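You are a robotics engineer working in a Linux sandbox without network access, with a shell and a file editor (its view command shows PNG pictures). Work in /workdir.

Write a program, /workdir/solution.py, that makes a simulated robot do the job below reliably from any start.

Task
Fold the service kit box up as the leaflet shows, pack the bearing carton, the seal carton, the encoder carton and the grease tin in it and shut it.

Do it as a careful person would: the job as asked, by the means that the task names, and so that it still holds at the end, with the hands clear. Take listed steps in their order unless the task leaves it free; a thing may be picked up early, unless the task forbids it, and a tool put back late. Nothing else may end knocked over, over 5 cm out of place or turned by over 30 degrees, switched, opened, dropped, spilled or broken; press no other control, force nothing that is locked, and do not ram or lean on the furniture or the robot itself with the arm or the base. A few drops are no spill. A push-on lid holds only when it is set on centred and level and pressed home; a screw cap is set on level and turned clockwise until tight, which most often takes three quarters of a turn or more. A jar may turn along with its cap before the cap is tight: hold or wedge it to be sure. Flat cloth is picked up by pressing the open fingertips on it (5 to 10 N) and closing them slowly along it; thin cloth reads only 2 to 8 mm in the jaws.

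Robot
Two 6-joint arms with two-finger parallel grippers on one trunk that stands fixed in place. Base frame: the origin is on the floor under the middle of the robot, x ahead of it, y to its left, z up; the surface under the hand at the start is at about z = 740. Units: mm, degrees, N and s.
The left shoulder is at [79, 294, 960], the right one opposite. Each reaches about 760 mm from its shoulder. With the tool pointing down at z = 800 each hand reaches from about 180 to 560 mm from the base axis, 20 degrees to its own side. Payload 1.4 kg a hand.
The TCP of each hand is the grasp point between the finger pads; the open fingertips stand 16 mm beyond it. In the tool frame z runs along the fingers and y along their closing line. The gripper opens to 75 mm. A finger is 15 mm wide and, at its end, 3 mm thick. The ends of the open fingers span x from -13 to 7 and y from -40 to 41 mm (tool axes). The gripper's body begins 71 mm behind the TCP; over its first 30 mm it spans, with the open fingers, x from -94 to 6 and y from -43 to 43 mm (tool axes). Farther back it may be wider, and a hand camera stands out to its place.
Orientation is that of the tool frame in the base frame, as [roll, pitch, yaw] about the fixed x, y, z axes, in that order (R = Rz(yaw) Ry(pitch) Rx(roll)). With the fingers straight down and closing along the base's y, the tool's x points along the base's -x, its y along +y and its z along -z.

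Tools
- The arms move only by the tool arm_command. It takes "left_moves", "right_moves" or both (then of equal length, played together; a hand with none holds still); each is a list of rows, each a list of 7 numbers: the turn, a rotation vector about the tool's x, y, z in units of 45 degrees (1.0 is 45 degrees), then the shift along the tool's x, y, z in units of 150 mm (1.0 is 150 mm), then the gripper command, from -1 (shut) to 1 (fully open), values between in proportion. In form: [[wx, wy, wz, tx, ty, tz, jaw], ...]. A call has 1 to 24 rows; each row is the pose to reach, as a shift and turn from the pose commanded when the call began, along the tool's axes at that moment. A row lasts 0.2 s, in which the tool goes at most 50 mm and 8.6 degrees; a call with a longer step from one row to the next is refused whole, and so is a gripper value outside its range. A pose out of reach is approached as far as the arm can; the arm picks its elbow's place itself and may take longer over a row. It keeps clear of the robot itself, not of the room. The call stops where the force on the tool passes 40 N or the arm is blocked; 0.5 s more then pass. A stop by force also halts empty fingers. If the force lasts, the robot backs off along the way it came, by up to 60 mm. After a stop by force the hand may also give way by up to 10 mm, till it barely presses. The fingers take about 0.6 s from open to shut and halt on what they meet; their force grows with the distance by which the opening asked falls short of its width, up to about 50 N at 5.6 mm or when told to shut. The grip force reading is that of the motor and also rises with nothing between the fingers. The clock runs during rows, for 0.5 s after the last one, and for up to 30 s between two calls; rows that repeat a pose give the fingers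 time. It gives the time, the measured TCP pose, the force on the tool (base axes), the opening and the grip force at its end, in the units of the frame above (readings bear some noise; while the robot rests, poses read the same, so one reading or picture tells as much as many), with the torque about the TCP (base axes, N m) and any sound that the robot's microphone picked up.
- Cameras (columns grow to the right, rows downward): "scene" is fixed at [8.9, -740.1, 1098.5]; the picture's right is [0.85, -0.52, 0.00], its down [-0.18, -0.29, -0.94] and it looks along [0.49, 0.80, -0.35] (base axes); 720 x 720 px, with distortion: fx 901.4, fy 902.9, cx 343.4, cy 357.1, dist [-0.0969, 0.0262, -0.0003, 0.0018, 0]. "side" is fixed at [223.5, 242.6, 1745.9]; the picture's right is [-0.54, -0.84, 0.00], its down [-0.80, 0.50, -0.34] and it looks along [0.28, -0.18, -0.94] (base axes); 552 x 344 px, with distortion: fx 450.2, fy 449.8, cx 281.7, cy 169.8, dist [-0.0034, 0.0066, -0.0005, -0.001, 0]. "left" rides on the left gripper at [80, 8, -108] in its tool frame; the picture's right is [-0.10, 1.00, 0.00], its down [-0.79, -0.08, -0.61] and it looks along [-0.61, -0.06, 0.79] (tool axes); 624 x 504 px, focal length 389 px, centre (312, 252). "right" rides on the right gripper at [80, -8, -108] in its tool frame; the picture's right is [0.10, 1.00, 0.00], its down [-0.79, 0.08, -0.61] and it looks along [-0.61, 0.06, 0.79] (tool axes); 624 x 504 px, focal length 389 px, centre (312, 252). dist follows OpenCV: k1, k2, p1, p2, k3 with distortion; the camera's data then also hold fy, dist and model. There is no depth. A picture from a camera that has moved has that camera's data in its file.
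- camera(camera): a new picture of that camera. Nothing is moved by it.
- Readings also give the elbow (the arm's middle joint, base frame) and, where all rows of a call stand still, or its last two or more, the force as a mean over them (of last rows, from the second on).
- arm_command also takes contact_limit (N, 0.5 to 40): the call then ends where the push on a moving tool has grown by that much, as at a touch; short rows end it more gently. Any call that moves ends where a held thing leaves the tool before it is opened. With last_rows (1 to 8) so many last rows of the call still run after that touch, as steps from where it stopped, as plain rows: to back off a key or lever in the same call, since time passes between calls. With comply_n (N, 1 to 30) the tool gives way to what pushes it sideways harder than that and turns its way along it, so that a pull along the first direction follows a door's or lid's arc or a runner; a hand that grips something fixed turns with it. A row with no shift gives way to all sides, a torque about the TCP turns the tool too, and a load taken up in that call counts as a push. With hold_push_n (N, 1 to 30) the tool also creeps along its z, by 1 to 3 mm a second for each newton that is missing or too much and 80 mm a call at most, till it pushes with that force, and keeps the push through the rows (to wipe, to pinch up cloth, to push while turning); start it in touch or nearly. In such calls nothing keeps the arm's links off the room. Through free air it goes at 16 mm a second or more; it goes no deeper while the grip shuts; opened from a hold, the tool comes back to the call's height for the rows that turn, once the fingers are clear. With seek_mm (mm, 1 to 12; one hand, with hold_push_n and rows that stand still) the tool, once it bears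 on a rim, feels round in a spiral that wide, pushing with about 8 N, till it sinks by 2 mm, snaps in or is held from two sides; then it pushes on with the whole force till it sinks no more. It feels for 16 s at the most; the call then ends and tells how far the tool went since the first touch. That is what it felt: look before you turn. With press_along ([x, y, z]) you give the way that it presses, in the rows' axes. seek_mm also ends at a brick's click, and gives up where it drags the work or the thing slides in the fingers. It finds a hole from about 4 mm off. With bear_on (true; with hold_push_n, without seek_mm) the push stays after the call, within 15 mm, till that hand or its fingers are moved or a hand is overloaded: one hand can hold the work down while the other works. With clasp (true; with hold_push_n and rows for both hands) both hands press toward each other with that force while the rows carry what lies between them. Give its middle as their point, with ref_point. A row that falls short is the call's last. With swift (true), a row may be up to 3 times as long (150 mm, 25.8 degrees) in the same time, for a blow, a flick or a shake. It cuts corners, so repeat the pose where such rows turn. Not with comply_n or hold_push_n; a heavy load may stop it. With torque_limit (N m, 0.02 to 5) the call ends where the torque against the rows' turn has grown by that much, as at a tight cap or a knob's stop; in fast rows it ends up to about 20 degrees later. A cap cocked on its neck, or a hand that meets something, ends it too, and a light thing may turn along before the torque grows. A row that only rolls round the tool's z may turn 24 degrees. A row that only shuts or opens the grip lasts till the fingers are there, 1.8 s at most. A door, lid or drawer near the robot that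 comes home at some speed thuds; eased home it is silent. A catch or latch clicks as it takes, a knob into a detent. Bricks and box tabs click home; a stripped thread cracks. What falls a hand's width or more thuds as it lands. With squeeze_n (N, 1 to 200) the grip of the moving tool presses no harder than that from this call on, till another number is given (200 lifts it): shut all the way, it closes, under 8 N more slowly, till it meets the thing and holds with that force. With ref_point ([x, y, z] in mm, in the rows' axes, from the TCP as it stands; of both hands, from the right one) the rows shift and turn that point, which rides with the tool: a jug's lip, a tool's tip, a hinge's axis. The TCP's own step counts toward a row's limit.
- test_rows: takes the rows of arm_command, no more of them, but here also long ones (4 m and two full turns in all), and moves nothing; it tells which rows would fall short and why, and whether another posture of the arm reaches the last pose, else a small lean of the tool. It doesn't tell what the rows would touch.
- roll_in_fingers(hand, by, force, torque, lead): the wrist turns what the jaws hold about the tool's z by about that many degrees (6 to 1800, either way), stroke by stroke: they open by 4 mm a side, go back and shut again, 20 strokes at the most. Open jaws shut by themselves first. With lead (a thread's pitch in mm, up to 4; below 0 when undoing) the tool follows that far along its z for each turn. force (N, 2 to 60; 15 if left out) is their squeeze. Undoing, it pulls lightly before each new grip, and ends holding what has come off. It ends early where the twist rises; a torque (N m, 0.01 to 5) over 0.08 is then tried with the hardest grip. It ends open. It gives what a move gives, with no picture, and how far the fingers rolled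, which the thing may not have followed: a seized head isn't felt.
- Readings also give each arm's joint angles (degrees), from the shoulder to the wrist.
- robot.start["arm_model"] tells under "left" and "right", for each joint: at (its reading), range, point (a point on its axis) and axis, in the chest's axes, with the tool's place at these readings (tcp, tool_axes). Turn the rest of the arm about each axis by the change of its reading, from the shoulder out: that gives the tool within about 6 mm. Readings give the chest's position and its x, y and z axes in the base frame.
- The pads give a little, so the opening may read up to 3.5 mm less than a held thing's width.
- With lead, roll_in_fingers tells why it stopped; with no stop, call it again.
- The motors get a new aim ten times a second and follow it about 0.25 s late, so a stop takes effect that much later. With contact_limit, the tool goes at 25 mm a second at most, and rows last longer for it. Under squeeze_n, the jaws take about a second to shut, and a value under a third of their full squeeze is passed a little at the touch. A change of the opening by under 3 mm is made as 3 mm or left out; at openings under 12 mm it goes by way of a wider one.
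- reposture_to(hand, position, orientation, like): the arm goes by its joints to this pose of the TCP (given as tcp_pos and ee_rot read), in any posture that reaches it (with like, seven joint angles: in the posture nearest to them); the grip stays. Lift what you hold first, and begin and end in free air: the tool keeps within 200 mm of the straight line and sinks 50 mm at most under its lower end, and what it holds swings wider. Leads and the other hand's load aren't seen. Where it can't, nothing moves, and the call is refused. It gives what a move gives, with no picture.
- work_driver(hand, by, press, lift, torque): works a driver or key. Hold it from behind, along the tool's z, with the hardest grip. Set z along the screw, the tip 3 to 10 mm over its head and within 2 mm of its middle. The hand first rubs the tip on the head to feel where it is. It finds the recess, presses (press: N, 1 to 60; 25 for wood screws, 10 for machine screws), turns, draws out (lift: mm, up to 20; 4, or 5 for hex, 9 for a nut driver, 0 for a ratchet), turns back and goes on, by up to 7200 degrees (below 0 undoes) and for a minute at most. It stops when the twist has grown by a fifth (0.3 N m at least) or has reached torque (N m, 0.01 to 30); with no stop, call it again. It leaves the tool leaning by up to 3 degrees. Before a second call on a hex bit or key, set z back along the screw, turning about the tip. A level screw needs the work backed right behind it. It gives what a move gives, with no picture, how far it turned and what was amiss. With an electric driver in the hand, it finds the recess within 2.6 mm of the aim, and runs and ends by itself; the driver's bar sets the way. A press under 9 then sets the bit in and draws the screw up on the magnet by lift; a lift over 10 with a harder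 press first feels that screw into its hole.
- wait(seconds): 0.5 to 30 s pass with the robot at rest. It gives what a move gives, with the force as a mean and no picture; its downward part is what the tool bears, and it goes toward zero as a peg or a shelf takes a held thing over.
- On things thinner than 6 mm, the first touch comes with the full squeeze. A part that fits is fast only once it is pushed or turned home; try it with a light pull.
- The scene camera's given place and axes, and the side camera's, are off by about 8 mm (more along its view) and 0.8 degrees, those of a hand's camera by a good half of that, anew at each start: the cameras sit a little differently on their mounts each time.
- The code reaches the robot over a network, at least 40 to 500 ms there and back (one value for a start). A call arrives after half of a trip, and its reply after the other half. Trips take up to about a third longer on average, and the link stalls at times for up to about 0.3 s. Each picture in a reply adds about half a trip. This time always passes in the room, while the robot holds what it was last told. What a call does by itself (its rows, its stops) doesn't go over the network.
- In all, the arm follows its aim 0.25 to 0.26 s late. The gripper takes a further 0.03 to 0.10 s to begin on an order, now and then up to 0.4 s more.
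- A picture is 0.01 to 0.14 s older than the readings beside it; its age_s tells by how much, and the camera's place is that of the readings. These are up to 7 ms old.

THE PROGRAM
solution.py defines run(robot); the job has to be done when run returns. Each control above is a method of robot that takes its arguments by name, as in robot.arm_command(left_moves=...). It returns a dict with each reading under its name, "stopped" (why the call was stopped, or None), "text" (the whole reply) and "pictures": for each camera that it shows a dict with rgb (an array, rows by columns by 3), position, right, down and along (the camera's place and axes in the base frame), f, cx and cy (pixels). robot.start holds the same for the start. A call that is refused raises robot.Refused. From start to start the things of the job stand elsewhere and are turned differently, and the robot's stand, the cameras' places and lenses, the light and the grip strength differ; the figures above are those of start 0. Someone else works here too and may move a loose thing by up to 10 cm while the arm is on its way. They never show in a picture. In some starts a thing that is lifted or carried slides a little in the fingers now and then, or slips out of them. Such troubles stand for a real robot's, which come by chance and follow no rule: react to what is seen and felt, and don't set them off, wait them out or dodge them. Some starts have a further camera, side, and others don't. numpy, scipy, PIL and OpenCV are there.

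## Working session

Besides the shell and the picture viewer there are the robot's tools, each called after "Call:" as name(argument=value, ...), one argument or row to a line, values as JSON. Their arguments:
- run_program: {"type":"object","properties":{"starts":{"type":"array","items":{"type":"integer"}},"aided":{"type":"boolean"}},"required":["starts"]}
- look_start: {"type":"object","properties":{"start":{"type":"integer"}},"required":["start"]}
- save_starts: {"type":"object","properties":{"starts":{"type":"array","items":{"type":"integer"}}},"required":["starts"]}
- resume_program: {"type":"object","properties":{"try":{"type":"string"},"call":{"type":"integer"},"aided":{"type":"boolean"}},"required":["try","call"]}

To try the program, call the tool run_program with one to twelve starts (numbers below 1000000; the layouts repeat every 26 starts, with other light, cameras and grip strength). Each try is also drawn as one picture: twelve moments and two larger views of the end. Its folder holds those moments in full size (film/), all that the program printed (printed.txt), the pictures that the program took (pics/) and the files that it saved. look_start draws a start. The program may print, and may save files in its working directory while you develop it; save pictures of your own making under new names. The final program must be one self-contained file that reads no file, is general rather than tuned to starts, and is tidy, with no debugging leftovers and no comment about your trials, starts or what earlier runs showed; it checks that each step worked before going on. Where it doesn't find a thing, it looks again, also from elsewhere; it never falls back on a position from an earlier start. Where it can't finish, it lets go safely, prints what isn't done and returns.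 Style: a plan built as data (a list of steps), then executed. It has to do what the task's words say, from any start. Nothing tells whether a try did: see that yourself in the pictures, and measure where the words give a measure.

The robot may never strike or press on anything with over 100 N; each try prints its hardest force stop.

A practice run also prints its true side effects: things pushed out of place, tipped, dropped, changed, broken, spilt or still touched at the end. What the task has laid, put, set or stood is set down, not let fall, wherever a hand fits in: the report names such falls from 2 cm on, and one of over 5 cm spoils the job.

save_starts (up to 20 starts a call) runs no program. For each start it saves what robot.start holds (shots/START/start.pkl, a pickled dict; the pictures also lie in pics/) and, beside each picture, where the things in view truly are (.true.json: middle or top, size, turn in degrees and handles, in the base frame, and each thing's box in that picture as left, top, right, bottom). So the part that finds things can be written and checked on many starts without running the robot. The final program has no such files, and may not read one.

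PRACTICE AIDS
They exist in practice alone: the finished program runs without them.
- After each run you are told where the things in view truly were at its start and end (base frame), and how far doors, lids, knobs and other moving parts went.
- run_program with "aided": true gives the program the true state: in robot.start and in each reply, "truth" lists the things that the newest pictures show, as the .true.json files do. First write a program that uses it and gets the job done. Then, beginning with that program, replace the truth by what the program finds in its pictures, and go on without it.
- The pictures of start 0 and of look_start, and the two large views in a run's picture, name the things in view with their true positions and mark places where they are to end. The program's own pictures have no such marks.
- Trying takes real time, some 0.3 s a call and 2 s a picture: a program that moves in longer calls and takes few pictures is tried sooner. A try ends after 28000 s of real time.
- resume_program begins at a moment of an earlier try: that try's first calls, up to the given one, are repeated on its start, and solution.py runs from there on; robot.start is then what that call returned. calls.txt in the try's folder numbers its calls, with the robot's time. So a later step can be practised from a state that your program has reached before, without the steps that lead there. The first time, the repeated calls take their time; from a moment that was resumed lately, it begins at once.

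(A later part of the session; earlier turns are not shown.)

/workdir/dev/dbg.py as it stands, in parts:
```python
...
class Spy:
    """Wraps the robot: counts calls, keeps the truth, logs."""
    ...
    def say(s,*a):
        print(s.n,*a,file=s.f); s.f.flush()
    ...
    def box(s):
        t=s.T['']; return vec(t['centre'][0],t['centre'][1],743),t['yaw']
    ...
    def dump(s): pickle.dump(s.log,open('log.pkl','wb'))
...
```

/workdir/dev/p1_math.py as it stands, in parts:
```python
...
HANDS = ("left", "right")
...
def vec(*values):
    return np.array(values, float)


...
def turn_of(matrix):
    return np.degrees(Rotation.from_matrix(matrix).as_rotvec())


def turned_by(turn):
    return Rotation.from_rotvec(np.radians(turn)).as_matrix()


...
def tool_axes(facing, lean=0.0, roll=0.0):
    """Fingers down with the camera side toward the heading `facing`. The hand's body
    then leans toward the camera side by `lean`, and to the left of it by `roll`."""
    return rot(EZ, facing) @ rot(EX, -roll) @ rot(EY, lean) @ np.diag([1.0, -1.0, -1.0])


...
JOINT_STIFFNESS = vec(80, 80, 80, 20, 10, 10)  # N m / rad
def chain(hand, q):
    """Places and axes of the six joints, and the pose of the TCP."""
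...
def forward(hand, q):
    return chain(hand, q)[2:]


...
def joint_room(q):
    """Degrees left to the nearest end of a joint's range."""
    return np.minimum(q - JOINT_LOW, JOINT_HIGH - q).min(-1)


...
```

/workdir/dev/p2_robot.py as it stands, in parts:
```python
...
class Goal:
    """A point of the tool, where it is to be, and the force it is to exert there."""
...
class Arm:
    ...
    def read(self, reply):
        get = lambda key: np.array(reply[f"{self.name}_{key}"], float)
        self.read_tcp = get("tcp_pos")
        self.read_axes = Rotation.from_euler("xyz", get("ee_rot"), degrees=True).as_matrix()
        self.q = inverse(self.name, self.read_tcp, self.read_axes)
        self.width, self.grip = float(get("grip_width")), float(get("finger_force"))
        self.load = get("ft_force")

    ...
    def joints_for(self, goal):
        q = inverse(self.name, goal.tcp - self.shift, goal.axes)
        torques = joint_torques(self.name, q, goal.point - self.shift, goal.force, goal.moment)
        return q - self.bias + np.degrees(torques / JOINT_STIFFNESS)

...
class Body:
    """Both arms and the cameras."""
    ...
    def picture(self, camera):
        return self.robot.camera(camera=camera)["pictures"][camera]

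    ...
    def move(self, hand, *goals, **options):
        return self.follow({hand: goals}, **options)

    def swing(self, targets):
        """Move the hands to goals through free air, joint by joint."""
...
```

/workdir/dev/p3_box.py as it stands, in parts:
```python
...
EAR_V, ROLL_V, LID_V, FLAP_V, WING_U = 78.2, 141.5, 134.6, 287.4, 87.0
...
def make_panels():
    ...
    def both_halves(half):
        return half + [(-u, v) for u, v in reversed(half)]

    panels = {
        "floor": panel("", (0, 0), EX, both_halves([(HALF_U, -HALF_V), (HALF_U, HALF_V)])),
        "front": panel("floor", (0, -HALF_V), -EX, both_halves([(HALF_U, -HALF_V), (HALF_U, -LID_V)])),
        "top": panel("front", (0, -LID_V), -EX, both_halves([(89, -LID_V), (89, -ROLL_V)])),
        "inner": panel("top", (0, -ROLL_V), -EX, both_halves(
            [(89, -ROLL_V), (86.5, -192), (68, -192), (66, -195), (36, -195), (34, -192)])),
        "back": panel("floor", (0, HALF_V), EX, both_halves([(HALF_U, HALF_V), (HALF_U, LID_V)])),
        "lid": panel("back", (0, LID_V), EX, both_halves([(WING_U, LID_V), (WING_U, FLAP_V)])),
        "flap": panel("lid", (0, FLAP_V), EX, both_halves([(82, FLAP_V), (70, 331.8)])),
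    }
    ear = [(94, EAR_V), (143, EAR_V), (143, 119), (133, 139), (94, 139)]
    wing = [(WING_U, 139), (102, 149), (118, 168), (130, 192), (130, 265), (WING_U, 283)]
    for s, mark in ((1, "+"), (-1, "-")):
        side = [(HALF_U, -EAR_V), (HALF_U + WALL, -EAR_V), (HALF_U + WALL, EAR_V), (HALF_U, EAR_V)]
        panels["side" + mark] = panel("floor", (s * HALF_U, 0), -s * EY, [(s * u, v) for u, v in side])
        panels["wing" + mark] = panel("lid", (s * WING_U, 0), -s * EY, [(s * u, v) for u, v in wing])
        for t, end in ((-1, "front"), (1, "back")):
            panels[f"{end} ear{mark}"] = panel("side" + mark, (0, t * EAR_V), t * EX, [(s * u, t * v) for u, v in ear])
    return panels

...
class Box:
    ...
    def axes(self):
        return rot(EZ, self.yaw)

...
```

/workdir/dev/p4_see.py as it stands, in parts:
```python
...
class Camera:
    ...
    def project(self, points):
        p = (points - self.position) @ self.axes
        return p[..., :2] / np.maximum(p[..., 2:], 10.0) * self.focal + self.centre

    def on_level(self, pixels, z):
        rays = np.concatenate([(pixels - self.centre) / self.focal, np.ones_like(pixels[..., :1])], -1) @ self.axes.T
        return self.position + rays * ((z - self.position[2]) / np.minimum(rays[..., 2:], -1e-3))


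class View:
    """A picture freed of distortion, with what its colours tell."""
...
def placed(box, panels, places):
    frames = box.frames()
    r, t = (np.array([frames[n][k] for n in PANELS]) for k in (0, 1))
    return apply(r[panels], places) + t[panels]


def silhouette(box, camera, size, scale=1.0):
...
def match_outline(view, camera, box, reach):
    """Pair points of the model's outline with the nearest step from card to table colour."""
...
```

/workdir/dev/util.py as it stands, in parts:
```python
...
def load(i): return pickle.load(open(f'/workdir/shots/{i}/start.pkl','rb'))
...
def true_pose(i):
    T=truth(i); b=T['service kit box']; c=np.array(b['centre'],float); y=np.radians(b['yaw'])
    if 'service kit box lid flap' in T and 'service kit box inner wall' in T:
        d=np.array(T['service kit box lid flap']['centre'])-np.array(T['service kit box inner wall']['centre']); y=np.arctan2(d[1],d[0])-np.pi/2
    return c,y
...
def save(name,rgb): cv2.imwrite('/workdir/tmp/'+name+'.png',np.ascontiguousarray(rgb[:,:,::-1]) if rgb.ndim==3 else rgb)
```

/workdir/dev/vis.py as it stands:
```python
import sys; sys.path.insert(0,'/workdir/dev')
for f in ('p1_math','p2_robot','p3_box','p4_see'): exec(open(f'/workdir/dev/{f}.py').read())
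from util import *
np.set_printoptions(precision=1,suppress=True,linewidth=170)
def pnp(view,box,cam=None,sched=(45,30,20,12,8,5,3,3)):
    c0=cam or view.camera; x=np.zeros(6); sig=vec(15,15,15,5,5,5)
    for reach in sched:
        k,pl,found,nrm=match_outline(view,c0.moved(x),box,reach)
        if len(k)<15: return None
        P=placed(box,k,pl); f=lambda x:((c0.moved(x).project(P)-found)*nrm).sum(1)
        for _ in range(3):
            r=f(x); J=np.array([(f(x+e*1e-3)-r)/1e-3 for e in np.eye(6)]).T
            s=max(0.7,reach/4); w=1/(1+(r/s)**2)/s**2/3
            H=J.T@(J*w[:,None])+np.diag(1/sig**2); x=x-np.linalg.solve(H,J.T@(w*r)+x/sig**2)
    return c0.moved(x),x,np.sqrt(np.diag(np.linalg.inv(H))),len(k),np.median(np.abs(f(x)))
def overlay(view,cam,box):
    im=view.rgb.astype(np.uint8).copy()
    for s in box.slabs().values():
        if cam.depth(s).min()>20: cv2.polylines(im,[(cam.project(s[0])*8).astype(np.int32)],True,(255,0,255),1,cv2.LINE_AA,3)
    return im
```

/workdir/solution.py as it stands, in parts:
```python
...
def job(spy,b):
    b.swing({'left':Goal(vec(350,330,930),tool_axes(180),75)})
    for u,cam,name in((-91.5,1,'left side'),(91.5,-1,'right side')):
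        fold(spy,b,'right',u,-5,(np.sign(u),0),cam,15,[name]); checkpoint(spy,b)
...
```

```bash
cd /workdir; cat > dev/mk.sh <<'F'
cd /workdir; (cat dev/p1_math.py dev/p2_robot.py dev/p3_box.py dev/p4_see.py dev/dbg.py ${X:-dev/x1.py}; echo; echo "def job(spy,b):"; sed 's/^/    /'; cat <<G
def run(robot):
    spy=Spy(robot); b=Body(spy)
    try: job(spy,b)
    except Trouble as e: spy.say('TROUBLE',e)
    finally: spy.dump()
G
) > solution.py
F
python - <<'E'
import re
s=open('/workdir/dev/p3_box.py').read()
s=s.replace("[(89, -ROLL_V), (86.5, -192), (68, -192), (66, -195), (36, -195), (34, -192)]","[(89, -ROLL_V), (86.5, -192.2), (68, -192.2), (66, -195), (36, -195), (34, -192.2)]")
s=s.replace("[(94, EAR_V), (143, EAR_V), (143, 119), (133, 139), (94, 139)]","[(94, EAR_V), (142.6, EAR_V), (142.6, 118.7), (132.6, 139), (94, 139)]")
s=s.replace("[(WING_U, 139), (102, 149), (118, 168), (130, 192), (130, 265), (WING_U, 283)]","[(WING_U, 140.5), (102.5, 148), (119, 167.2), (130.8, 192), (130.8, 264.5), (WING_U, 282)]")
open('/workdir/dev/p3_box.py','w').write(s)
E
bash dev/mk.sh <<'E'
rng=np.random.default_rng(1); c,yaw=spy.box(); data=[]
for h,o in (('right','left'),('left','right')):
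    s=1 if o=='left' else -1
    b.swing({o:Goal(vec(330,s*400,930),tool_axes(180),75)})
    P=[]
    while len(P)<26:
        p=c+vec(rng.uniform(-90,90),rng.uniform(-130,170),rng.uniform(70,150))
        g=Goal(p,tool_axes(rng.uniform(0,360),rng.uniform(-10,30),rng.uniform(-45,45)),75)
        q=b.arms[h].joints_for(g); w=chain(h,q)[0][-1]
        cam=g.tcp+g.axes@vec(80,0,-108); look=g.axes@vec(-.45,0,.89); hit=cam+look*(743-cam[2])/look[2]
        if joint_room(q)>6 and w[0]>290 and p[0]>310 and cam[0]>290 and look[2]<-.6 and np.linalg.norm((hit-c)[:2]/(110,190))<1 and s*w[1]<170: P.append((q,g))
    q=b.arms[h].q
    while P:
        k=min(range(len(P)),key=lambda i:np.abs(P[i][0]-q).max()); q,g=P.pop(k)
        ok=b.swing({h:g}); q0=b.arms[h].q.copy(); b.move(h,g,hold=1)
        pic=b.picture(h); data.append(dict(h=h,q=b.arms[h].q.copy(),qc=q,pic=pic,ok=ok,w=b.arms[h].width)); spy.say(h,ok,q.round(),(b.arms[h].q-q).round(1),(b.arms[h].q-q0).round(2))
    b.swing({h:Goal(vec(330,-s*400,930),tool_axes(180),75)})
pickle.dump((data,spy.T),open('cal.pkl','wb'))
E
```

```text
(no output)
```

Call:
run_program(
  starts=[17,43],
  aided=true,
)

```text
start 17: the program ran to its end; ended at 164 s after 160 calls; force stops 0; side effects: none; picture: runs/022_start17/film.png
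truly, at the start (base frame, mm): service kit box middle [391.0, -77.0, 741.0], turned 0.0 degrees; bearing carton middle [302.0, -438.0, 748.0], turned 109.0 degrees; service kit box inside top [391.0, -75.0, 743.0], turned 0.0 degrees; seal carton middle [438.0, -441.0, 748.0], turned -105.0 degrees; encoder carton middle [551.0, 367.0, 749.0], turned 67.0 degrees; grease tin middle [265.0, 311.0, 749.0], turned 45.0 degrees; service kit box left back ear middle [273.0, 31.0, 741.0], turned to 0.0 degrees (shut 90.0, open 0.0); service kit box left lid wing middle [284.0, 138.0, 741.0], turned to 0.0 degrees (shut 90.0, open 0.0); service kit box back wall middle [391.0, 31.0, 741.0], turned to -0.0 degrees (shut 90.0, open 0.0); service kit box left side middle [272.0, -76.0, 741.0], turned to 0.0 degrees (shut 90.0, open 0.0); service kit box lid middle [391.0, 134.0, 741.0], turned to 0.0 degrees (shut 90.0, open 0.0); service kit box left front ear middle [272.0, -184.0, 741.0], turned to -0.0 degrees (shut 90.0, open 0.0); service kit box front wall middle [390.0, -185.0, 741.0], turned to -0.0 degrees (shut 90.0, open 0.0); service kit box wall top middle [390.0, -215.0, 741.0], turned to -0.0 degrees (shut 90.0, open 0.0); service kit box inner wall middle [390.0, -244.0, 741.0], turned to -0.0 degrees (shut 90.0, open 0.0); service kit box lid flap middle [391.0, 233.0, 741.0], turned to 0.0 degrees (shut 90.0, open 0.0)
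truly, at the end (base frame, mm): service kit box middle [391.0, -77.0, 741.0], turned 0.0 degrees; bearing carton middle [302.0, -438.0, 748.0], turned 109.0 degrees; service kit box inside top [391.0, -75.0, 743.0], turned 0.0 degrees; seal carton middle [438.0, -441.0, 748.0], turned -105.0 degrees; encoder carton middle [551.0, 367.0, 749.0], turned 67.0 degrees; grease tin middle [265.0, 311.0, 749.0], turned 45.0 degrees; service kit box inner wall middle [390.0, -244.0, 741.0], turned to -0.0 degrees (shut 90.0, open 0.0); service kit box lid flap middle [391.0, 233.0, 741.0], turned to 0.0 degrees (shut 90.0, open 0.0); service kit box wall top middle [390.0, -215.0, 741.0], turned to -0.0 degrees (shut 90.0, open 0.0); service kit box front wall middle [390.0, -185.0, 741.0], turned to -0.0 degrees (shut 90.0, open 0.0); service kit box left front ear middle [272.0, -184.0, 741.0], turned to -0.0 degrees (shut 90.0, open 0.0); service kit box left lid wing middle [284.0, 138.0, 741.0], turned to 0.0 degrees (shut 90.0, open 0.0); service kit box lid middle [391.0, 134.0, 741.0], turned to 0.0 degrees (shut 90.0, open 0.0); service kit box right front ear middle [508.0, -185.0, 741.0], turned to -0.0 degrees (shut 90.0, open 0.0); service kit box right lid wing middle [499.0, 138.0, 741.0], turned to 0.0 degrees (shut 90.0, open 0.0); service kit box left side middle [272.0, -76.0, 741.0], turned to 0.0 degrees (shut 90.0, open 0.0)
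truly, parts that move: service kit box left back ear turns from 90 (shut) to 0 (open) degrees: 0 at the start, 0 to 0 on the way, 0 at the end; service kit box left lid wing turns from 90 (shut) to 0 (open) degrees: 0 at the start, 0 to 0 on the way, 0 at the end; service kit box back wall turns from 90 (shut) to 0 (open) degrees: -0 at the start, -0 to -0 on the way, -0 at the end; service kit box left side turns from 90 (shut) to 0 (open) degrees: 0 at the start, 0 to 0 on the way, 0 at the end; service kit box lid turns from 90 (shut) to 0 (open) degrees: 0 at the start, 0 to 0 on the way, 0 at the end; service kit box left front ear turns from 90 (shut) to 0 (open) degrees: -0 at the start, -0 to -0 on the way, -0 at the end; service kit box front wall turns from 90 (shut) to 0 (open) degrees: -0 at the start, -0 to -0 on the way, -0 at the end; service kit box wall top turns from 90 (shut) to 0 (open) degrees: -0 at the start, -0 to -0 on the way, -0 at the end

start 43: the program ran to its end; ended at 153 s after 160 calls; force stops 0; side effects: none; picture: runs/022_start43/film.png
truly, at the start (base frame, mm): service kit box middle [391.0, -77.0, 741.0], turned 0.0 degrees; bearing carton middle [302.0, -438.0, 748.0], turned 109.0 degrees; service kit box inside top [391.0, -75.0, 743.0], turned 0.0 degrees; seal carton middle [438.0, -441.0, 748.0], turned -105.0 degrees; encoder carton middle [551.0, 367.0, 749.0], turned 67.0 degrees; grease tin middle [265.0, 311.0, 749.0], turned 45.0 degrees; service kit box inner wall middle [390.0, -244.0, 741.0], turned to -0.0 degrees (shut 90.0, open 0.0); service kit box wall top middle [390.0, -215.0, 741.0], turned to -0.0 degrees (shut 90.0, open 0.0); service kit box front wall middle [390.0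, -185.0, 741.0], turned to -0.0 degrees (shut 90.0, open 0.0); service kit box left front ear middle [272.0, -184.0, 741.0], turned to -0.0 degrees (shut 90.0, open 0.0); service kit box right front ear middle [508.0, -185.0, 741.0], turned to -0.0 degrees (shut 90.0, open 0.0); service kit box left side middle [272.0, -76.0, 741.0], turned to 0.0 degrees (shut 90.0, open 0.0); service kit box right side middle [509.0, -77.0, 741.0], turned to 0.0 degrees (shut 90.0, open 0.0); service kit box lid flap middle [391.0, 233.0, 741.0], turned to 0.0 degrees (shut 90.0, open 0.0); service kit box back wall middle [391.0, 31.0, 741.0], turned to -0.0 degrees (shut 90.0, open 0.0); service kit box left back ear middle [273.0, 31.0, 741.0], turned to 0.0 degrees (shut 90.0, open 0.0)
truly, at the end (base frame, mm): service kit box middle [391.0, -77.0, 741.0], turned 0.0 degrees; bearing carton middle [302.0, -438.0, 748.0], turned 109.0 degrees; service kit box inside top [391.0, -75.0, 743.0], turned 0.0 degrees; seal carton middle [438.0, -441.0, 748.0], turned -105.0 degrees; encoder carton middle [551.0, 367.0, 749.0], turned 67.0 degrees; grease tin middle [265.0, 311.0, 749.0], turned 45.0 degrees; service kit box inner wall middle [390.0, -244.0, 741.0], turned to -0.0 degrees (shut 90.0, open 0.0); service kit box lid flap middle [391.0, 233.0, 741.0], turned to 0.0 degrees (shut 90.0, open 0.0); service kit box wall top middle [390.0, -215.0, 741.0], turned to -0.0 degrees (shut 90.0, open 0.0); service kit box front wall middle [390.0, -185.0, 741.0], turned to -0.0 degrees (shut 90.0, open 0.0); service kit box left front ear middle [272.0, -184.0, 741.0], turned to -0.0 degrees (shut 90.0, open 0.0); service kit box left lid wing middle [284.0, 138.0, 741.0], turned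 to 0.0 degrees (shut 90.0, open 0.0); service kit box lid middle [391.0, 134.0, 741.0], turned to 0.0 degrees (shut 90.0, open 0.0); service kit box right front ear middle [508.0, -185.0, 741.0], turned to -0.0 degrees (shut 90.0, open 0.0); service kit box right lid wing middle [499.0, 138.0, 741.0], turned to 0.0 degrees (shut 90.0, open 0.0); service kit box left side middle [272.0, -76.0, 741.0], turned to 0.0 degrees (shut 90.0, open 0.0)
truly, parts that move: service kit box inner wall turns from 90 (shut) to 0 (open) degrees: -0 at the start, -0 to -0 on the way, -0 at the end; service kit box wall top turns from 90 (shut) to 0 (open) degrees: -0 at the start, -0 to -0 on the way, -0 at the end; service kit box front wall turns from 90 (shut) to 0 (open) degrees: -0 at the start, -0 to -0 on the way, -0 at the end; service kit box left front ear turns from 90 (shut) to 0 (open) degrees: -0 at the start, -0 to -0 on the way, -0 at the end; service kit box right front ear turns from 90 (shut) to 0 (open) degrees: -0 at the start, -0 to -0 on the way, -0 at the end; service kit box left side turns from 90 (shut) to 0 (open) degrees: 0 at the start, 0 to 0 on the way, 0 at the end; service kit box right side turns from 90 (shut) to 0 (open) degrees: 0 at the start, 0 to 0 on the way, 0 at the end; service kit box lid flap turns from 90 (shut) to 0 (open) degrees: 0 at the start, 0 to 0 on the way, 0 at the end
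```

```bash
cd /workdir; cat > dev/cal1.py <<'E'
exec(open('/workdir/dev/vis.py').read())
import pickle
for run in ('022_start17','022_start43'):
    data,T=pickle.load(open(f'/workdir/runs/{run}/cal.pkl','rb'))
    box=Box(vec(390.5,-76.6),-0.2); out=[]
    for d in data:
        v=View(d['h'],d['pic']); r=pnp(v,box)
        tcp,R=forward(d['h'],d['q']); c=v.camera
        if r is None: print(d['h'],None); continue
        cam,x,s,n,m=r
        # true tool pose if the mount were as given
        Rt=cam.axes@c.axes.T@R; pt=cam.position+cam.axes@c.axes.T@(tcp-c.position)
        if run.endswith('17'): print(d['h'][0],d['q'].round(),'dp',pt-tcp,'dr',turn_of(Rt@R.T),'sig',s[:3].max().round(1),n,round(m,2), (d['q']-d['qc']))
        out.append(dict(h=d['h'],q=d['q'],qc=d['qc'],cam=cam.__dict__,c=c.__dict__,s=s,n=n,m=m))
    pickle.dump(out,open(f'/workdir/tmp/{run}.pkl','wb'))
E
time python dev/cal1.py
```

```text
r [ 16.  21. 101.  42. -19.  18.] dp [-1.8  6.3  6.1] dr [ 0.9 -1.6 -1.2] sig 3.1 125 0.16 [ 0.6 -0.8 -0.   0.3  0.6  0.8]
r [ 33.  29.  95.  54. -17. -14.] dp [-3.2 10.4 -1.1] dr [ 1.2 -1.5 -1.8] sig 1.0 133 0.28 [-0.1 -0.6  0.4 -0.1 -0.1  0.1]
r [ 49.  22. 107.  34.  -4. -32.] dp [-6.6  7.9 -1.3] dr [ 1.6 -0.5 -1.2] sig 1.1 126 0.13 [-0.   0.3  0.1 -0.  -0.2  0.2]
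r [ 52.  28.  99.  46.  12. -58.] dp [-6.9  6.2 -3.9] dr [ 1.6 -0.3 -1.3] sig 1.1 134 0.32 [-0.1 -0.2 -0.   0.1 -0.2  0.1]
r [ 32.  42.  84.  68.   1. -66.] dp [-5.6  3.4 -4.1] dr [ 2.  -1.5 -2.2] sig 5.1 62 0.1 [-0.  -0.6  0.2 -0.   0.2  0.2]
r [ 28.  38.  85.  62.  -2. -46.] dp [-6.9  5.8 -2.7] dr [ 1.7 -2.  -1.4] sig 1.7 88 0.1 [ 0.2  0.5 -0.2  0.3  0.5 -0.2]
r [ 22.  44.  71.  64. -19. -44.] dp [-4.4  9.1  0.2] dr [ 1.1 -1.4 -1.3] sig 0.9 163 0.19 [ 0.3 -0.4  0.5 -0.6  0.3 -0.1]
r [ 38.  41.  74.  71.  -7. -28.] dp [-5.  11.  -3.9] dr [ 1.4 -1.6 -1.6] sig 1.9 113 0.13 [-0.   0.5 -0.1 -0.1 -0.3 -0.2]
r [ 35.  45.  68.  66.  -2. -40.] dp [-6.8  9.8 -2.6] dr [ 1.4 -1.3 -1.4] sig 1.2 147 0.23 [ 0.4 -0.2  0.   0.1 -0.   0.4]
r [  3.  44.  80.  61. -31. -31.] dp [0.7 4.6 0.7] dr [ 1.1 -1.6 -1.4] sig 0.9 153 0.11 [-0.2  0.3  0.1  0.1  0.3 -0.5]
r [ 38.  10. 119.  25. -14. -66.] dp [-8.1  6.  -0.2] dr [ 1.6 -0.6 -1. ] sig 1.3 148 0.14 [-0.4  0.1 -0.1  0.2 -0.3  0.1]
r [ 39.  13. 117.  38. -14. -78.] dp [-7.8  5.2 -0.9] dr [ 1.5 -0.7 -1.4] sig 1.4 126 0.16 [-0.3 -0.3  0.2 -0.1  0.3  0.1]
r [  33.   25.   92.   51.   -7. -103.] dp [-7.7  5.6 -1.2] dr [ 1.3 -0.6 -0.8] sig 1.2 154 0.29 [ 0.1 -0.3  0.4 -0.5 -0.3  0.2]
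r [  33.   33.   78.   65.   -9. -108.] dp [-6.9  3.8 -1.7] dr [ 1.2 -0.8 -1.2] sig 1.2 154 0.22 [-0.1 -0.  -0.1 -0.2  0.1  0. ]
r [ 27.  40.  72.  79.   3. -92.] dp [-7.2  4.4 -2.3] dr [ 1.7 -1.7 -1.6] sig 1.0 140 0.11 [ 0.1 -0.7  0.9 -0.6 -0.2 -0.2]
r [  16.   35.   89.   60.  -14. -101.] dp [-6.6  2.3  0.4] dr [ 1.2 -1.4 -1.4] sig 0.6 180 0.15 [ 0.2  0.2  0.2 -0.2  0.2  0.5]
r [  52.   48.   68.   58.   -5. -110.] dp [-6.5  1.4 -4.3] dr [ 0.9 -0.1 -1.1] sig 3.0 88 0.19 [ 0.  -0.1  0.1 -0.1 -0.3  0.3]
r [  38.   24.  113.   24.    4. -107.] dp [-7.2  2.4 -0.9] dr [ 1.6 -0.4 -0.5] sig 1.2 109 0.2 [ 0.4 -0.2  0.5 -0.  -0.1  0.2]
r [ 45.  21. 119.   9.  -3. -86.] dp [-8.5  3.  -2.2] dr [ 1.6 -0.3 -1. ] sig 1.2 119 0.13 [ 0.2  0.4 -0.4  0.3  0.6  0.1]
r [20. 29. 93. 58. -5. 66.] dp [ 1.5  2.2 -0.1] dr [ 1.2 -2.5 -1. ] sig 2.3 102 0.19 [ 0.2 -0.2  0.3 -0.2  0.3 -0.2]
r [10. 41. 79. 63. -3. 80.] dp [ 3.5 -3.  -1.3] dr [ 1.5 -2.7 -1. ] sig 5.0 71 0.06 [ 0.2 -0.5  0.9 -0.7 -0.2 -0.2]
r [34. 34. 81. 79. 17. 99.] dp [ 2.7  3.4 -3.1] dr [ 1.6 -2.4 -1.2] sig 3.9 100 0.11 [-0.2 -0.1  0.4 -0.6 -0.4 -0.4]
r [ 48.  47.  61.  79.  10. 109.] dp [ 3.2  5.3 -3.4] dr [ 1.  -1.4 -1.4] sig 0.9 149 0.11 [ 0.2 -0.8  1.1 -0.4  0.3  0.1]
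r [ 34.  21. 101.  58.  18.  99.] dp [0.3 2.  0.3] dr [ 1.6 -2.1 -0.9] sig 3.1 112 0.14 [-0.   0.5 -0.6  0.3 -0.3 -0.1]
r [ 39.  19. 102.  46.   9. 109.] dp [ 0.7 -0.3  3.1] dr [ 1.5 -1.5 -1. ] sig 4.5 106 0.09 [-0.   0.6 -0.3  0.5  0.4 -0.1]
r [ 27.   5. 125.  31.   8.  99.] dp [-0.5 -0.   4.2] dr [ 1.6 -2.2 -0.6] sig 3.9 93 0.14 [-0.   1.  -1.2  0.6  0.3  0.1]
l [-25.  37.  82.  48.  16.  46.] dp [ 1.5  5.8 -6.2] dr [ 3.9  0.  -1.1] sig 1.0 144 0.17 [-0.4 -1.2  1.9 -0.9 -0.1 -0.6]
l [-31.  22. 100.  48.  24.  28.] dp [ 3.8  7.6 -8.4] dr [ 3.9 -0.6 -1.2] sig 0.9 156 0.1 [-0.2  0.1  0.8 -0.9 -0.5 -0.3]
l [-37.  25. 103.  47.  24.  40.] dp [ 6.8  8.5 -6.4] dr [ 3.8 -0.7 -1.6] sig 1.0 131 0.12 [ 0.1 -0.4  0.1 -0.1  0.2 -0.3]
l [-46.  33.  91.  47.  11.  30.] dp [ 7.7  8.5 -5. ] dr [ 3.9 -1.2 -1.5] sig 1.5 105 0.06 [-0.2 -0.9  0.6 -0.1  0.1 -0.3]
l [-52.  32.  90.  38.   6.  17.] dp [ 8.7  9.1 -7.1] dr [ 4.2 -1.3 -0.8] sig 1.5 116 0.08 [-0.1  0.4 -0.1  0.6  0.3  0.1]
l [-43.  34.  97.  21.  -3.  24.] dp [ 5.1  7.4 -5.6] dr [ 4.3 -0.6 -0.5] sig 2.9 99 0.12 [ 0.   0.1 -0.6  0.2  0.1 -0.1]
l [-56.  34.  88.  33. -20.  13.] dp [ 5.5  6.3 -2.7] dr [ 4.6 -1.5 -0.5] sig 3.6 92 0.13 [-0.5  0.1 -0.5  0.6  0.1 -0.2]
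l [-55.  34.  87.  63.  -9.  37.] dp [12.2  6.4  0.7] dr [ 3.5 -1.1 -2.5] sig 1.2 138 0.19 [-0.1 -0.1  0.5 -0.4 -0.3 -0.2]
l [-48.  41.  75.  59. -10.  55.] dp [ 9.2  5.7 -0.6] dr [ 4.  -0.4 -2. ] sig 1.7 116 0.14 [-0.  -0.1  0.2 -0.2  0.2 -0.2]
l [-53.  49.  63.  44. -12.  80.] dp [ 8.   4.5 -3. ] dr [ 4.6 -1.3 -0.6] sig 1.8 107 0.21 [ 0.3 -0.4  0.8 -0.5  0.2 -0.1]
l [-40.  30.  86.  61.  14.  86.] dp [ 8.4  5.7 -4.8] dr [ 3.8 -0.7 -2.1] sig 3.6 122 0.19 [-0.1  0.   0.6 -0.8 -0.4 -0.4]
l [-33.  34.  75.  73.   9.  94.] dp [ 5.7  5.1 -3.8] dr [ 3.3 -0.5 -2.2] sig 0.8 170 0.21 [ 0.4 -0.3  0.3 -0.3  0.3  0.5]
l [-40.  43.  64.  81.   2.  92.] dp [ 7.6  5.2 -1.9] dr [ 3.2 -1.  -2.5] sig 4.4 115 0.17 [ 0.2 -0.1 -0.3  0.1  0.2  0.3]
l [-39.  52.  57.  76.  14.  98.] dp [ 8.9  3.4 -4.3] dr [ 3.7 -0.5 -2.6] sig 5.7 92 0.14 [-0.  -0.7  0.5  0.1 -0.3 -0.2]
l [-57.  61.  42.  61.  -0. 111.] dp [ 9.7  2.4 -8.2] dr [ 4.4 -1.1 -1.5] sig 2.6 78 0.23 [-0.  -1.   1.2 -0.4  0.1 -0.5]
l [-58.  64.  33.  69.  -3.  61.] dp [ 9.7  7.6 -4.6] dr [ 4.5 -1.6 -1.5] sig 3.6 92 0.2 [-0.  -0.7  0.8 -0.8  0.1  0.2]
l [-43.  62.  40.  74.  17.  -3.] dp [ 1.5  7.1 -7.6] dr [ 4.1 -1.  -1.8] sig 2.0 107 0.18 [-0.3  0.5 -0.6  0.4 -0.2  0.1]
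l [-32.  57.  60.  51.  36. -13.] dp [ -1.5   2.8 -10.5] dr [ 4.2 -0.7 -1. ] sig 2.8 92 0.14 [-0.1  1.  -1.4  1.  -0.4  0.3]
l [-29.  52.  67.  47.  32. -41.] dp [ -3.7  -1.1 -10.5] dr [ 4.3 -0.5 -0.8] sig 3.3 92 0.09 [-0.1  0.5 -0.4  0.3  0.4  0.1]
l [-47.  58.  58.  40.  22. -50.] dp [  3.5   5.  -11.7] dr [ 4.1 -0.7 -1.7] sig 6.8 66 0.17 [-0.1 -0.9  1.1 -0.3  0.1  0.2]
l [-30.  56.  43.  77.  11. -66.] dp [-3.5  4.7 -8.1] dr [ 3.4  0.  -2. ] sig 3.9 104 0.12 [ 0.1 -0.2  0.7 -0.4  0.4  0.3]
l [ -38.   60.   42.   71.    6. -110.] dp [-6.6  2.9 -4.2] dr [ 2.9 -1.7 -2. ] sig 7.2 83 0.11 [ 0.1 -0.5  0.4 -0.3  0.3  0.2]
l [-34.  28. 102.  47.   4. -83.] dp [ 3.2  4.1 -7.8] dr [ 3.8  0.4 -1.7] sig 1.0 121 0.26 [-0.2 -0.2  0.3  0.2  0.2 -0.5]
l [-37.  15. 120.  30.  21.  67.] dp [ 9.   7.8 -7.1] dr [ 3.9 -0.9 -1.1] sig 1.3 145 0.19 [ 0.2  0.1 -0.   0.1 -0.3 -0.4]
l [-42.  11. 127.   7.  -1.  91.] dp [ 8.7  5.8 -7.1] dr [ 3.9 -0.7  0. ] sig 1.0 154 0.19 [ 0.3  0.6 -0.3  0.4  0.3 -0.1]
l [-42.  13. 126.   8.  -9.  71.] dp [ 6.9  5.3 -4.9] dr [ 4.1 -0.5 -0.3] sig 0.8 135 0.18 [-0.   0.2 -0.2 -0.3  0.3  0.2]
right None
right None
right None
right None
right None
right None
right None
left None
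left None
left None
left None
left None
left None
left None
left None
left None
left None
left None
left None
left None
left None
left None
left None
left None
left None
left None
left None
left None
left None
left None
left None
left None
left None
real	0m8.529s
user	0m8.568s
sys	0m0.156s
```

```bash
cd /workdir; cat > /tmp/a.py <<'E'
exec(open('/workdir/dev/vis.py').read())
import pickle
ims=[]
for run in ('022_start17','022_start43'):
    data,T=pickle.load(open(f'/workdir/runs/{run}/cal.pkl','rb')); row=[]
    for k in (3,10,30):
        v=View('x',data[k]['pic']); row.append(cv2.resize(data[k]['pic']['rgb'],None,fx=.6,fy=.6,interpolation=cv2.INTER_AREA)); print(np.percentile(v.warmth,[5,25,50,75,95]).round(2).tolist())
    ims.append(np.hstack(row))
save('a',np.vstack(ims))
E
python /tmp/a.py
```

```text
[-0.12, 0.0, 0.02, 0.12, 0.13]
[-0.12, -0.0, 0.01, 0.12, 0.13]
[-0.12, -0.0, 0.02, 0.13, 0.13]
[-0.07, 0.05, 0.16, 0.17, 0.18]
[-0.08, 0.04, 0.06, 0.17, 0.18]
[-0.04, 0.07, 0.09, 0.2, 0.21]
```

View /workdir/tmp/a.png

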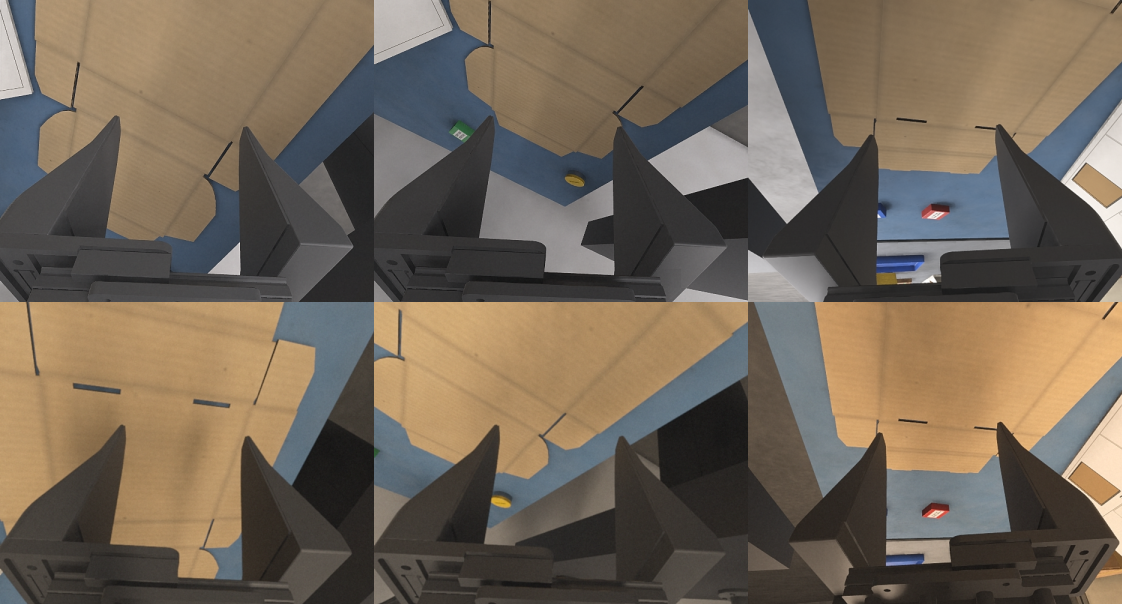

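```bash
cd /workdir; cat > dev/cal2.py <<'E'
exec(open('/workdir/dev/vis.py').read())
import pickle
from scipy.optimize import least_squares
def getobs(run):
    data,T=pickle.load(open(f'/workdir/runs/{run}/cal.pkl','rb')); box=Box(vec(390.5,-76.6),-0.2); out=[]
    for d in data:
        v=View(d['h'],d['pic']); v.warmth-=np.median(v.warmth[440:,250:370])-0.01
        r=pnp(v,box)
        if r is None: continue
        k,pl,found,nrm=match_outline(v,r[0],box,3); tcp,R=forward(d['h'],d['q']); c=v.camera
        out.append(dict(h=d['h'],q=d['q'],qc=d['qc'],P=placed(box,k,pl),found=found,nrm=nrm,c=c,mp=R.T@(c.position-tcp),mR=R.T@c.axes,cam=r[0],s=r[2],m=r[4]))
    return out
def grav(h,q):
    pl,sp,tcp,R=chain(h,q); ms=[(1.5,(pl[1]+pl[2])/2,1),(1.0,(pl[2]+pl[3])/2,2),(.4,(pl[3]+pl[4])/2,3),(.4,pl[4],4),(.75,tcp+R@vec(-35,0,-110),5)]
    t=np.zeros(6)
    for m,p,j in ms: t[:j+1]+=(np.cross(sp,p-pl)@vec(0,0,-9.81*m)/1000)[:j+1]
    return t
def camera(o,x):
    g=o['g']; q=o['q']+x[:6]+x[12:18]*g+x[18:24]*np.tanh(g/.1)+x[30:36]*np.clip((o['qc']-o['q'])*JOINT_STIFFNESS/57,-1,1)+x[36:42]*(o['q']-vec(0,35,85,50,0,0))/100
    tcp,R=forward(o['h'],q); B=turned_by(x[27:30]); tcp=B@(tcp-vec(390,-77,743))+vec(390,-77,743)+x[24:27]; R=B@R
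    return replace(o['c'],position=tcp+R@(o['mp']+x[6:9]),axes=R@turned_by(x[9:12])@o['mR'])
if __name__=='__main__':
  for run in ('022_start17','022_start43'):
    O=getobs(run)
    for h in HANDS:
        Q=[o for o in O if o['h']==h and o['m']<.5]
        for o in Q: o['g']=grav(h,o['q'])
        base=[3]*6+[4]*3+[.5]*3
        for name,sig in dict(bias=base+[0]*12+[1,1,.2,0,0,.3]+[0]*12,flex=base+[.3]*3+[1]*3+[0]*6+[1,1,.2,0,0,.3]+[0]*12,lash=base+[.3]*3+[1]*3+[.5]*6+[1,1,.2,0,0,.3]+[0]*12,base=base+[.3]*3+[1]*3+[.5]*6+[5]*3+[1]*3+[0]*12,all=base+[.3]*3+[1]*3+[.5]*6+[5]*3+[1]*3+[.5]*6+[1]*6).items():
            sig=np.array(sig,float)
            f=lambda y:np.concatenate([((camera(o,y*sig).project(o['P'])-o['found'])*o['nrm']).sum(1)/3 for o in Q]+[y])
            r=least_squares(f,np.zeros(42),loss='soft_l1',max_nfev=15); x=r.x*sig
            # error where the fingertip's ray meets the blank
            e=[]
            for o in Q:
                c=camera(o,x); px=vec(312,205); e.append(np.r_[(c.on_level(px,743)-o['cam'].on_level(px,743))[:2],turn_of(c.axes@o['cam'].axes.T)])
            print(run[-2:],h,name,len(Q),'px %.2f'%np.median(np.abs(r.fun*3)),'rms',np.sqrt(np.mean(np.square(e),0)))
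            if name in('flex','all'): print('   b',x[:6],'m',x[6:12],'flex',x[12:18].round(2).tolist(),'lash',x[18:24],'\n   base',x[24:30],'fr',x[30:36],'gain',x[36:])
E
time python dev/cal2.py
```

```text
17 left bias 26 px 0.84 rms [1.1 1.4 0.4 0.5 0.3]
17 left flex 26 px 0.79 rms [0.9 1.3 0.3 0.4 0.3]
   b [-0.5 -0.3 -1.   2.5 -3.   1.5] m [ 3.   0.8  4.5 -0.1  0.1 -0. ] flex [0.0, 0.04, 0.09, 0.79, 1.44, -0.23] lash [-0. -0.  0. -0.  0.  0.] 
   base [ 7.9 -4.  -2.4 -0.   0.  -0.1] fr [0. 0. 0. 0. 0. 0.] gain [0. 0. 0. 0. 0. 0.]
17 left lash 26 px 0.70 rms [0.9 1.2 0.3 0.4 0.3]
17 left base 26 px 0.59 rms [0.8 0.9 0.3 0.4 0.3]
17 left all 26 px 0.47 rms [0.7 0.8 0.3 0.4 0.3]
   b [-0.5  1.9 -0.1  2.2 -3.   1.4] m [ 2.   0.3  1.7 -0.1  0.2  0. ] flex [-0.0, -0.08, -0.02, 0.59, -0.57, -0.02] lash [ 0.   0.  -0.   0.1  0.3 -0.1] 
   base [10.  -7.9  5.5 -0.8 -0.9 -0.3] fr [-0.2 -0.  -0.  -0.1 -0.5 -0.2] gain [-0.3  0.7 -0.6  0.2 -0.4  0. ]
17 right bias 26 px 0.98 rms [1.3 1.6 0.4 0.9 0.3]
17 right flex 26 px 0.92 rms [1.2 1.6 0.3 0.8 0.3]
   b [-0.2 -1.6  0.7 -1.9 -0.8  0.9] m [-2.8  3.5  0.4 -0.1 -0.2 -0.1] flex [-0.0, 0.12, 0.04, 0.72, 0.83, -4.07] lash [-0.  0. -0. -0. -0.  0.] 
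   base [-1.7 -0.1 -0.2  0.   0.  -0.4] fr [0. 0. 0. 0. 0. 0.] gain [0. 0. 0. 0. 0. 0.]
17 right lash 26 px 0.85 rms [1.1 1.6 0.3 0.8 0.3]
17 right base 26 px 0.57 rms [0.8 1.3 0.3 0.3 0.3]
17 right all 26 px 0.47 rms [0.6 0.9 0.3 0.3 0.3]
   b [-0.1  1.4 -0.8 -1.7 -1.   1. ] m [-2.   3.1  0.5 -0.1 -0.4 -0. ] flex [-0.0, -0.03, 0.1, -0.04, -1.04, -0.13] lash [-0.   0.  -0.   0.1  0.2 -0.5] 
   base [-5.2 -1.5  4.9 -0.1 -1.2 -0.2] fr [-0.3 -0.  -0.  -0.3 -1.2  0.2] gain [-0.7  0.1 -0.7 -1.  -0.3 -0. ]
43 left bias 26 px 0.84 rms [1.1 1.5 0.4 0.4 0.2]
43 left flex 26 px 0.74 rms [1.  1.4 0.4 0.3 0.2]
   b [-0.6 -0.1 -1.   2.5 -3.1  1.5] m [ 6.9 -2.7 -3.7 -0.5 -0.4  0.2] flex [0.0, 0.03, 0.06, 0.9, 1.42, 0.03] lash [-0.  0. -0.  0. -0. -0.] 
   base [ 7.6 -3.6 -1.2 -0.   0.  -0.1] fr [0. 0. 0. 0. 0. 0.] gain [0. 0. 0. 0. 0. 0.]
43 left lash 26 px 0.67 rms [0.9 1.1 0.4 0.3 0.2]
43 left base 26 px 0.53 rms [0.7 0.8 0.3 0.3 0.2]
43 left all 26 px 0.37 rms [0.6 0.6 0.3 0.3 0.2]
   b [-0.4  1.3  0.1  2.3 -3.   1.4] m [ 6.  -3.4 -7.  -0.5 -0.3  0.1] flex [0.0, -0.04, -0.09, 0.58, 0.15, 0.0] lash [-0.   0.   0.   0.2  0.2 -0. ] 
   base [ 9.7 -6.8  3.3 -0.6 -0.9 -0.3] fr [-0.3 -0.1 -0.   0.  -0.9  0.2] gain [-0.2  0.3 -0.5  0.1 -0.1 -0. ]
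43 right bias 26 px 1.01 rms [1.2 1.6 0.4 0.8 0.3]
43 right flex 26 px 0.95 rms [1.1 1.7 0.3 0.7 0.3]
   b [-0.2 -1.9  0.7 -1.8 -0.8  0.3] m [ 0.4  1.  -0.9 -0.1  0.8 -0. ] flex [0.0, 0.13, 0.08, 0.84, 1.34, -4.17] lash [ 0.  0. -0. -0. -0.  0.] 
   base [-1.  -0.  -0.3  0.   0.  -0.4] fr [0. 0. 0. 0. 0. 0.] gain [0. 0. 0. 0. 0. 0.]
43 right lash 26 px 0.90 rms [1.  1.7 0.3 0.7 0.3]
43 right base 26 px 0.61 rms [0.7 1.5 0.2 0.2 0.3]
43 right all 26 px 0.51 rms [0.5 1.2 0.3 0.2 0.3]
   b [-0.1  1.2 -0.4 -1.9 -1.   0.5] m [ 1.4  0.6 -3.4 -0.2  0.5 -0. ] flex [0.0, -0.03, 0.08, -0.15, -1.39, -0.1] lash [-0.   0.  -0.   0.1  0.2 -0.3] 
   base [-4.2 -1.1  3.3 -0.2 -1.1 -0.3] fr [-0.4 -0.  -0.  -0.3 -1.5 -0.3] gain [-0.4 -0.3 -1.1 -1.3 -0.1  0. ]
real	1m38.780s
user	2m1.644s
sys	0m0.516s
```

```bash
cd /workdir; cat > /tmp/a.py <<'E'
exec(open('/workdir/dev/vis.py').read())
import pickle
data,T=pickle.load(open(f'/workdir/runs/022_start17/cal.pkl','rb'))
ims=[]
for k in (3,30):
    d=data[k]; c=Camera.of(d['pic']); tcp,R=forward(d['h'],d['q']); row=[]
    for s in (-1,1):
        P=np.array([tcp+R@vec(x,s*y,16) for x in (6,-5) for y in (37.5,40.5)]); px=c.project(P); print(px.round(1).tolist())
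        x0,y0=px.mean(0).astype(int)-(40,35); im=cv2.resize(d['pic']['rgb'][y0:y0+90,x0:x0+80],None,fx=3.5,fy=3.5,interpolation=cv2.INTER_CUBIC)
        for p in px: cv2.circle(im,tuple(((p-(x0,y0)+.5)*3.5).astype(int)),2,(255,0,255),-1)
        row.append(im)
    ims+=row
save('a',np.hstack(ims))
E
python /tmp/a.py
```

```text
[[210.7, 197.7], [202.3, 197.0], [212.4, 222.8], [204.5, 222.2]]
[[412.4, 214.6], [420.2, 215.2], [405.3, 238.2], [412.8, 238.8]]
[[210.9, 213.1], [203.1, 213.8], [218.1, 237.0], [210.6, 237.6]]
[[413.7, 196.0], [422.0, 195.3], [411.9, 221.4], [419.9, 220.7]]
```

View /workdir/tmp/a.png

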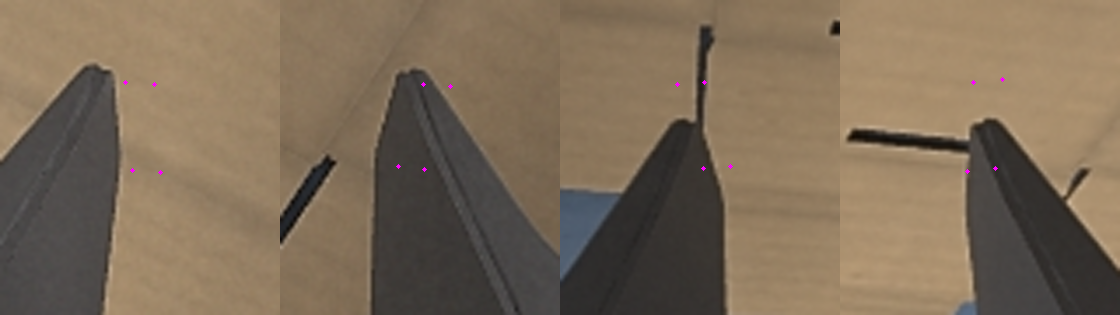

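```bash
cd /workdir; cat > /tmp/a.py <<'E'
exec(open('/workdir/dev/vis.py').read())
import pickle
from scipy.ndimage import gaussian_filter1d
for i in range(26):
    s=load(i); out=[]
    for n,p in s['pictures'].items():
        v=View(n,p); r,g,b=v.rgb.transpose(2,0,1); w=np.log((r+8)/(b+8)); m=np.log((g+8)**2/(r+8)/(b+8))
        c,y=true_pose(i); box=Box(c[:2],np.degrees(y)); sil=cv2.erode(silhouette(box,v.camera,v.size),np.ones((15,15)))>0
        card=sil&(w>np.percentile(w[sil],50)) if sil.sum()>500 else None
        tb=(w<np.percentile(w,3)+.12)
        out.append('%s %s/%.2f %s/%.2f'%(n[:2],'%.2f'%np.median(w[card]) if card is not None else '----',np.median(w[tb]),'%.2f'%np.median(m[card]) if card is not None else '----',np.median(m[tb])))
    print(i,' | '.join(out))
E
python /tmp/a.py
```

```text
0 sc 0.49/-0.29 0.17/0.10 | ri 0.44/-0.33 0.15/0.07 | le 0.50/-0.27 0.15/0.07 | si 0.44/-0.32 0.14/0.05
1 sc 0.42/-0.35 0.09/0.02 | ri 0.40/-0.37 0.10/0.03 | le -0.25/-0.28 0.04/0.04 | si 0.48/-0.29 0.08/-0.00
2 sc 0.48/-0.31 0.15/0.07 | ri 0.41/-0.36 0.16/0.09 | le 0.45/-0.32 0.16/0.08 | si 0.36/-0.40 0.15/0.07
3 sc 0.45/-0.32 0.12/0.04 | ri 0.40/-0.39 0.15/0.07 | le 0.46/-0.31 0.13/0.05 | si 0.45/-0.72 0.12/-0.45
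4 sc 0.43/-0.35 0.07/0.00 | ri 0.39/-0.38 0.11/0.04 | le 0.44/-0.33 0.10/0.02 | si 0.38/-0.38 0.09/0.02
5 sc 0.51/-0.27 0.14/0.05 | ri 0.66/-0.12 0.12/0.03 | le 0.57/-0.21 0.13/0.04 | si 0.50/-0.26 0.15/0.06
6 sc 0.46/-0.32 0.11/0.04 | ri 0.44/-0.33 0.11/0.03 | le 0.43/-0.35 0.12/0.04 | si 0.43/-0.32 0.13/0.06
7 sc 0.43/-0.35 0.15/0.08 | ri 0.44/-0.34 0.17/0.09 | le 0.46/-0.32 0.08/0.00 | si 0.42/-0.36 0.13/0.05
8 sc 0.45/-0.33 0.13/0.06 | ri 0.39/-0.38 0.13/0.05 | le 0.45/-0.33 0.12/0.05 | si 0.44/-0.32 0.13/0.05
9 sc 0.39/-0.78 0.14/-0.40 | ri 0.38/-0.40 0.13/0.05 | le 0.32/-0.46 0.12/0.04 | si 0.40/-0.36 0.15/0.07
10 sc 0.44/-0.34 0.11/0.04 | ri 0.46/-0.31 0.12/0.04 | le 0.49/-0.28 0.11/0.03 | si 0.45/-0.32 0.12/0.04
11 sc 0.38/-0.40 0.09/0.02 | ri 0.38/-0.39 0.08/0.00 | le 0.39/-0.38 0.10/0.03 | si 0.34/-0.41 0.10/0.03
12 sc 0.42/-0.35 0.09/0.02 | ri 0.53/-0.25 0.08/0.01 | le 0.36/-0.42 0.09/0.01 | si 0.39/-0.37 0.07/-0.00
13 sc 0.45/-0.82 0.12/-0.19 | ri 0.43/-0.36 0.15/0.07 | le 0.43/-0.35 0.14/0.05 | si 0.41/-0.36 0.14/0.06
14 sc 0.42/-0.88 0.14/-0.16 | ri 0.50/-0.28 0.14/0.06 | le 0.44/-0.33 0.12/0.04 | si 0.46/-0.30 0.10/0.01
15 sc 0.43/-0.33 0.09/0.01 | ri 0.39/-0.40 0.11/0.03 | le 0.38/-0.39 0.10/0.02 | si 0.41/-0.35 0.10/0.02
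16 sc 0.39/-0.38 0.06/-0.01 | ri 0.29/-0.49 0.09/0.02 | le 0.43/-0.34 0.07/-0.01 | si 0.42/-0.34 0.07/0.00
17 sc 0.31/-0.47 0.14/0.07 | ri 0.39/-0.38 0.08/0.00 | le 0.41/-0.35 0.09/0.00 | si 0.54/-0.22 0.04/-0.03
18 sc 0.49/-0.29 0.14/0.06 | ri 0.51/-0.26 0.12/0.03 | le 0.51/-0.26 0.13/0.04 | si 0.49/-0.28 0.13/0.05
19 sc 0.29/-0.49 0.17/0.10 | ri 0.44/-0.33 0.13/0.06 | le 0.42/-0.36 0.11/0.04 | si 0.53/-0.23 0.10/0.02
20 sc 0.45/-0.77 0.13/-0.19 | ri 0.48/-0.29 0.14/0.06 | le 0.44/-0.33 0.11/0.04 | si 0.37/-0.40 0.11/0.03
21 sc 0.38/-0.41 0.09/0.02 | ri 0.40/-0.37 0.08/0.01 | le 0.63/-0.14 0.06/-0.02 | si 0.43/-0.33 0.08/0.00
22 sc 0.46/-0.32 0.11/0.03 | ri 0.49/-0.28 0.12/0.04 | le 0.46/-0.32 0.12/0.04 | si 0.46/-0.31 0.13/0.05
23 sc 0.39/-0.39 0.11/0.03 | ri 0.44/-0.33 0.12/0.04 | le 0.48/-0.30 0.12/0.04 | si 0.42/-0.33 0.12/0.04
24 sc 0.40/-0.38 0.10/0.02 | ri 0.44/-0.33 0.10/0.03 | le 0.39/-0.39 0.13/0.05 | si 0.36/-0.40 0.13/0.05
25 sc 0.49/-0.28 0.10/0.02 | ri 0.51/-0.25 0.12/0.03 | le 0.51/-0.26 0.11/0.03 | si 0.55/-0.23 0.09/0.00
```

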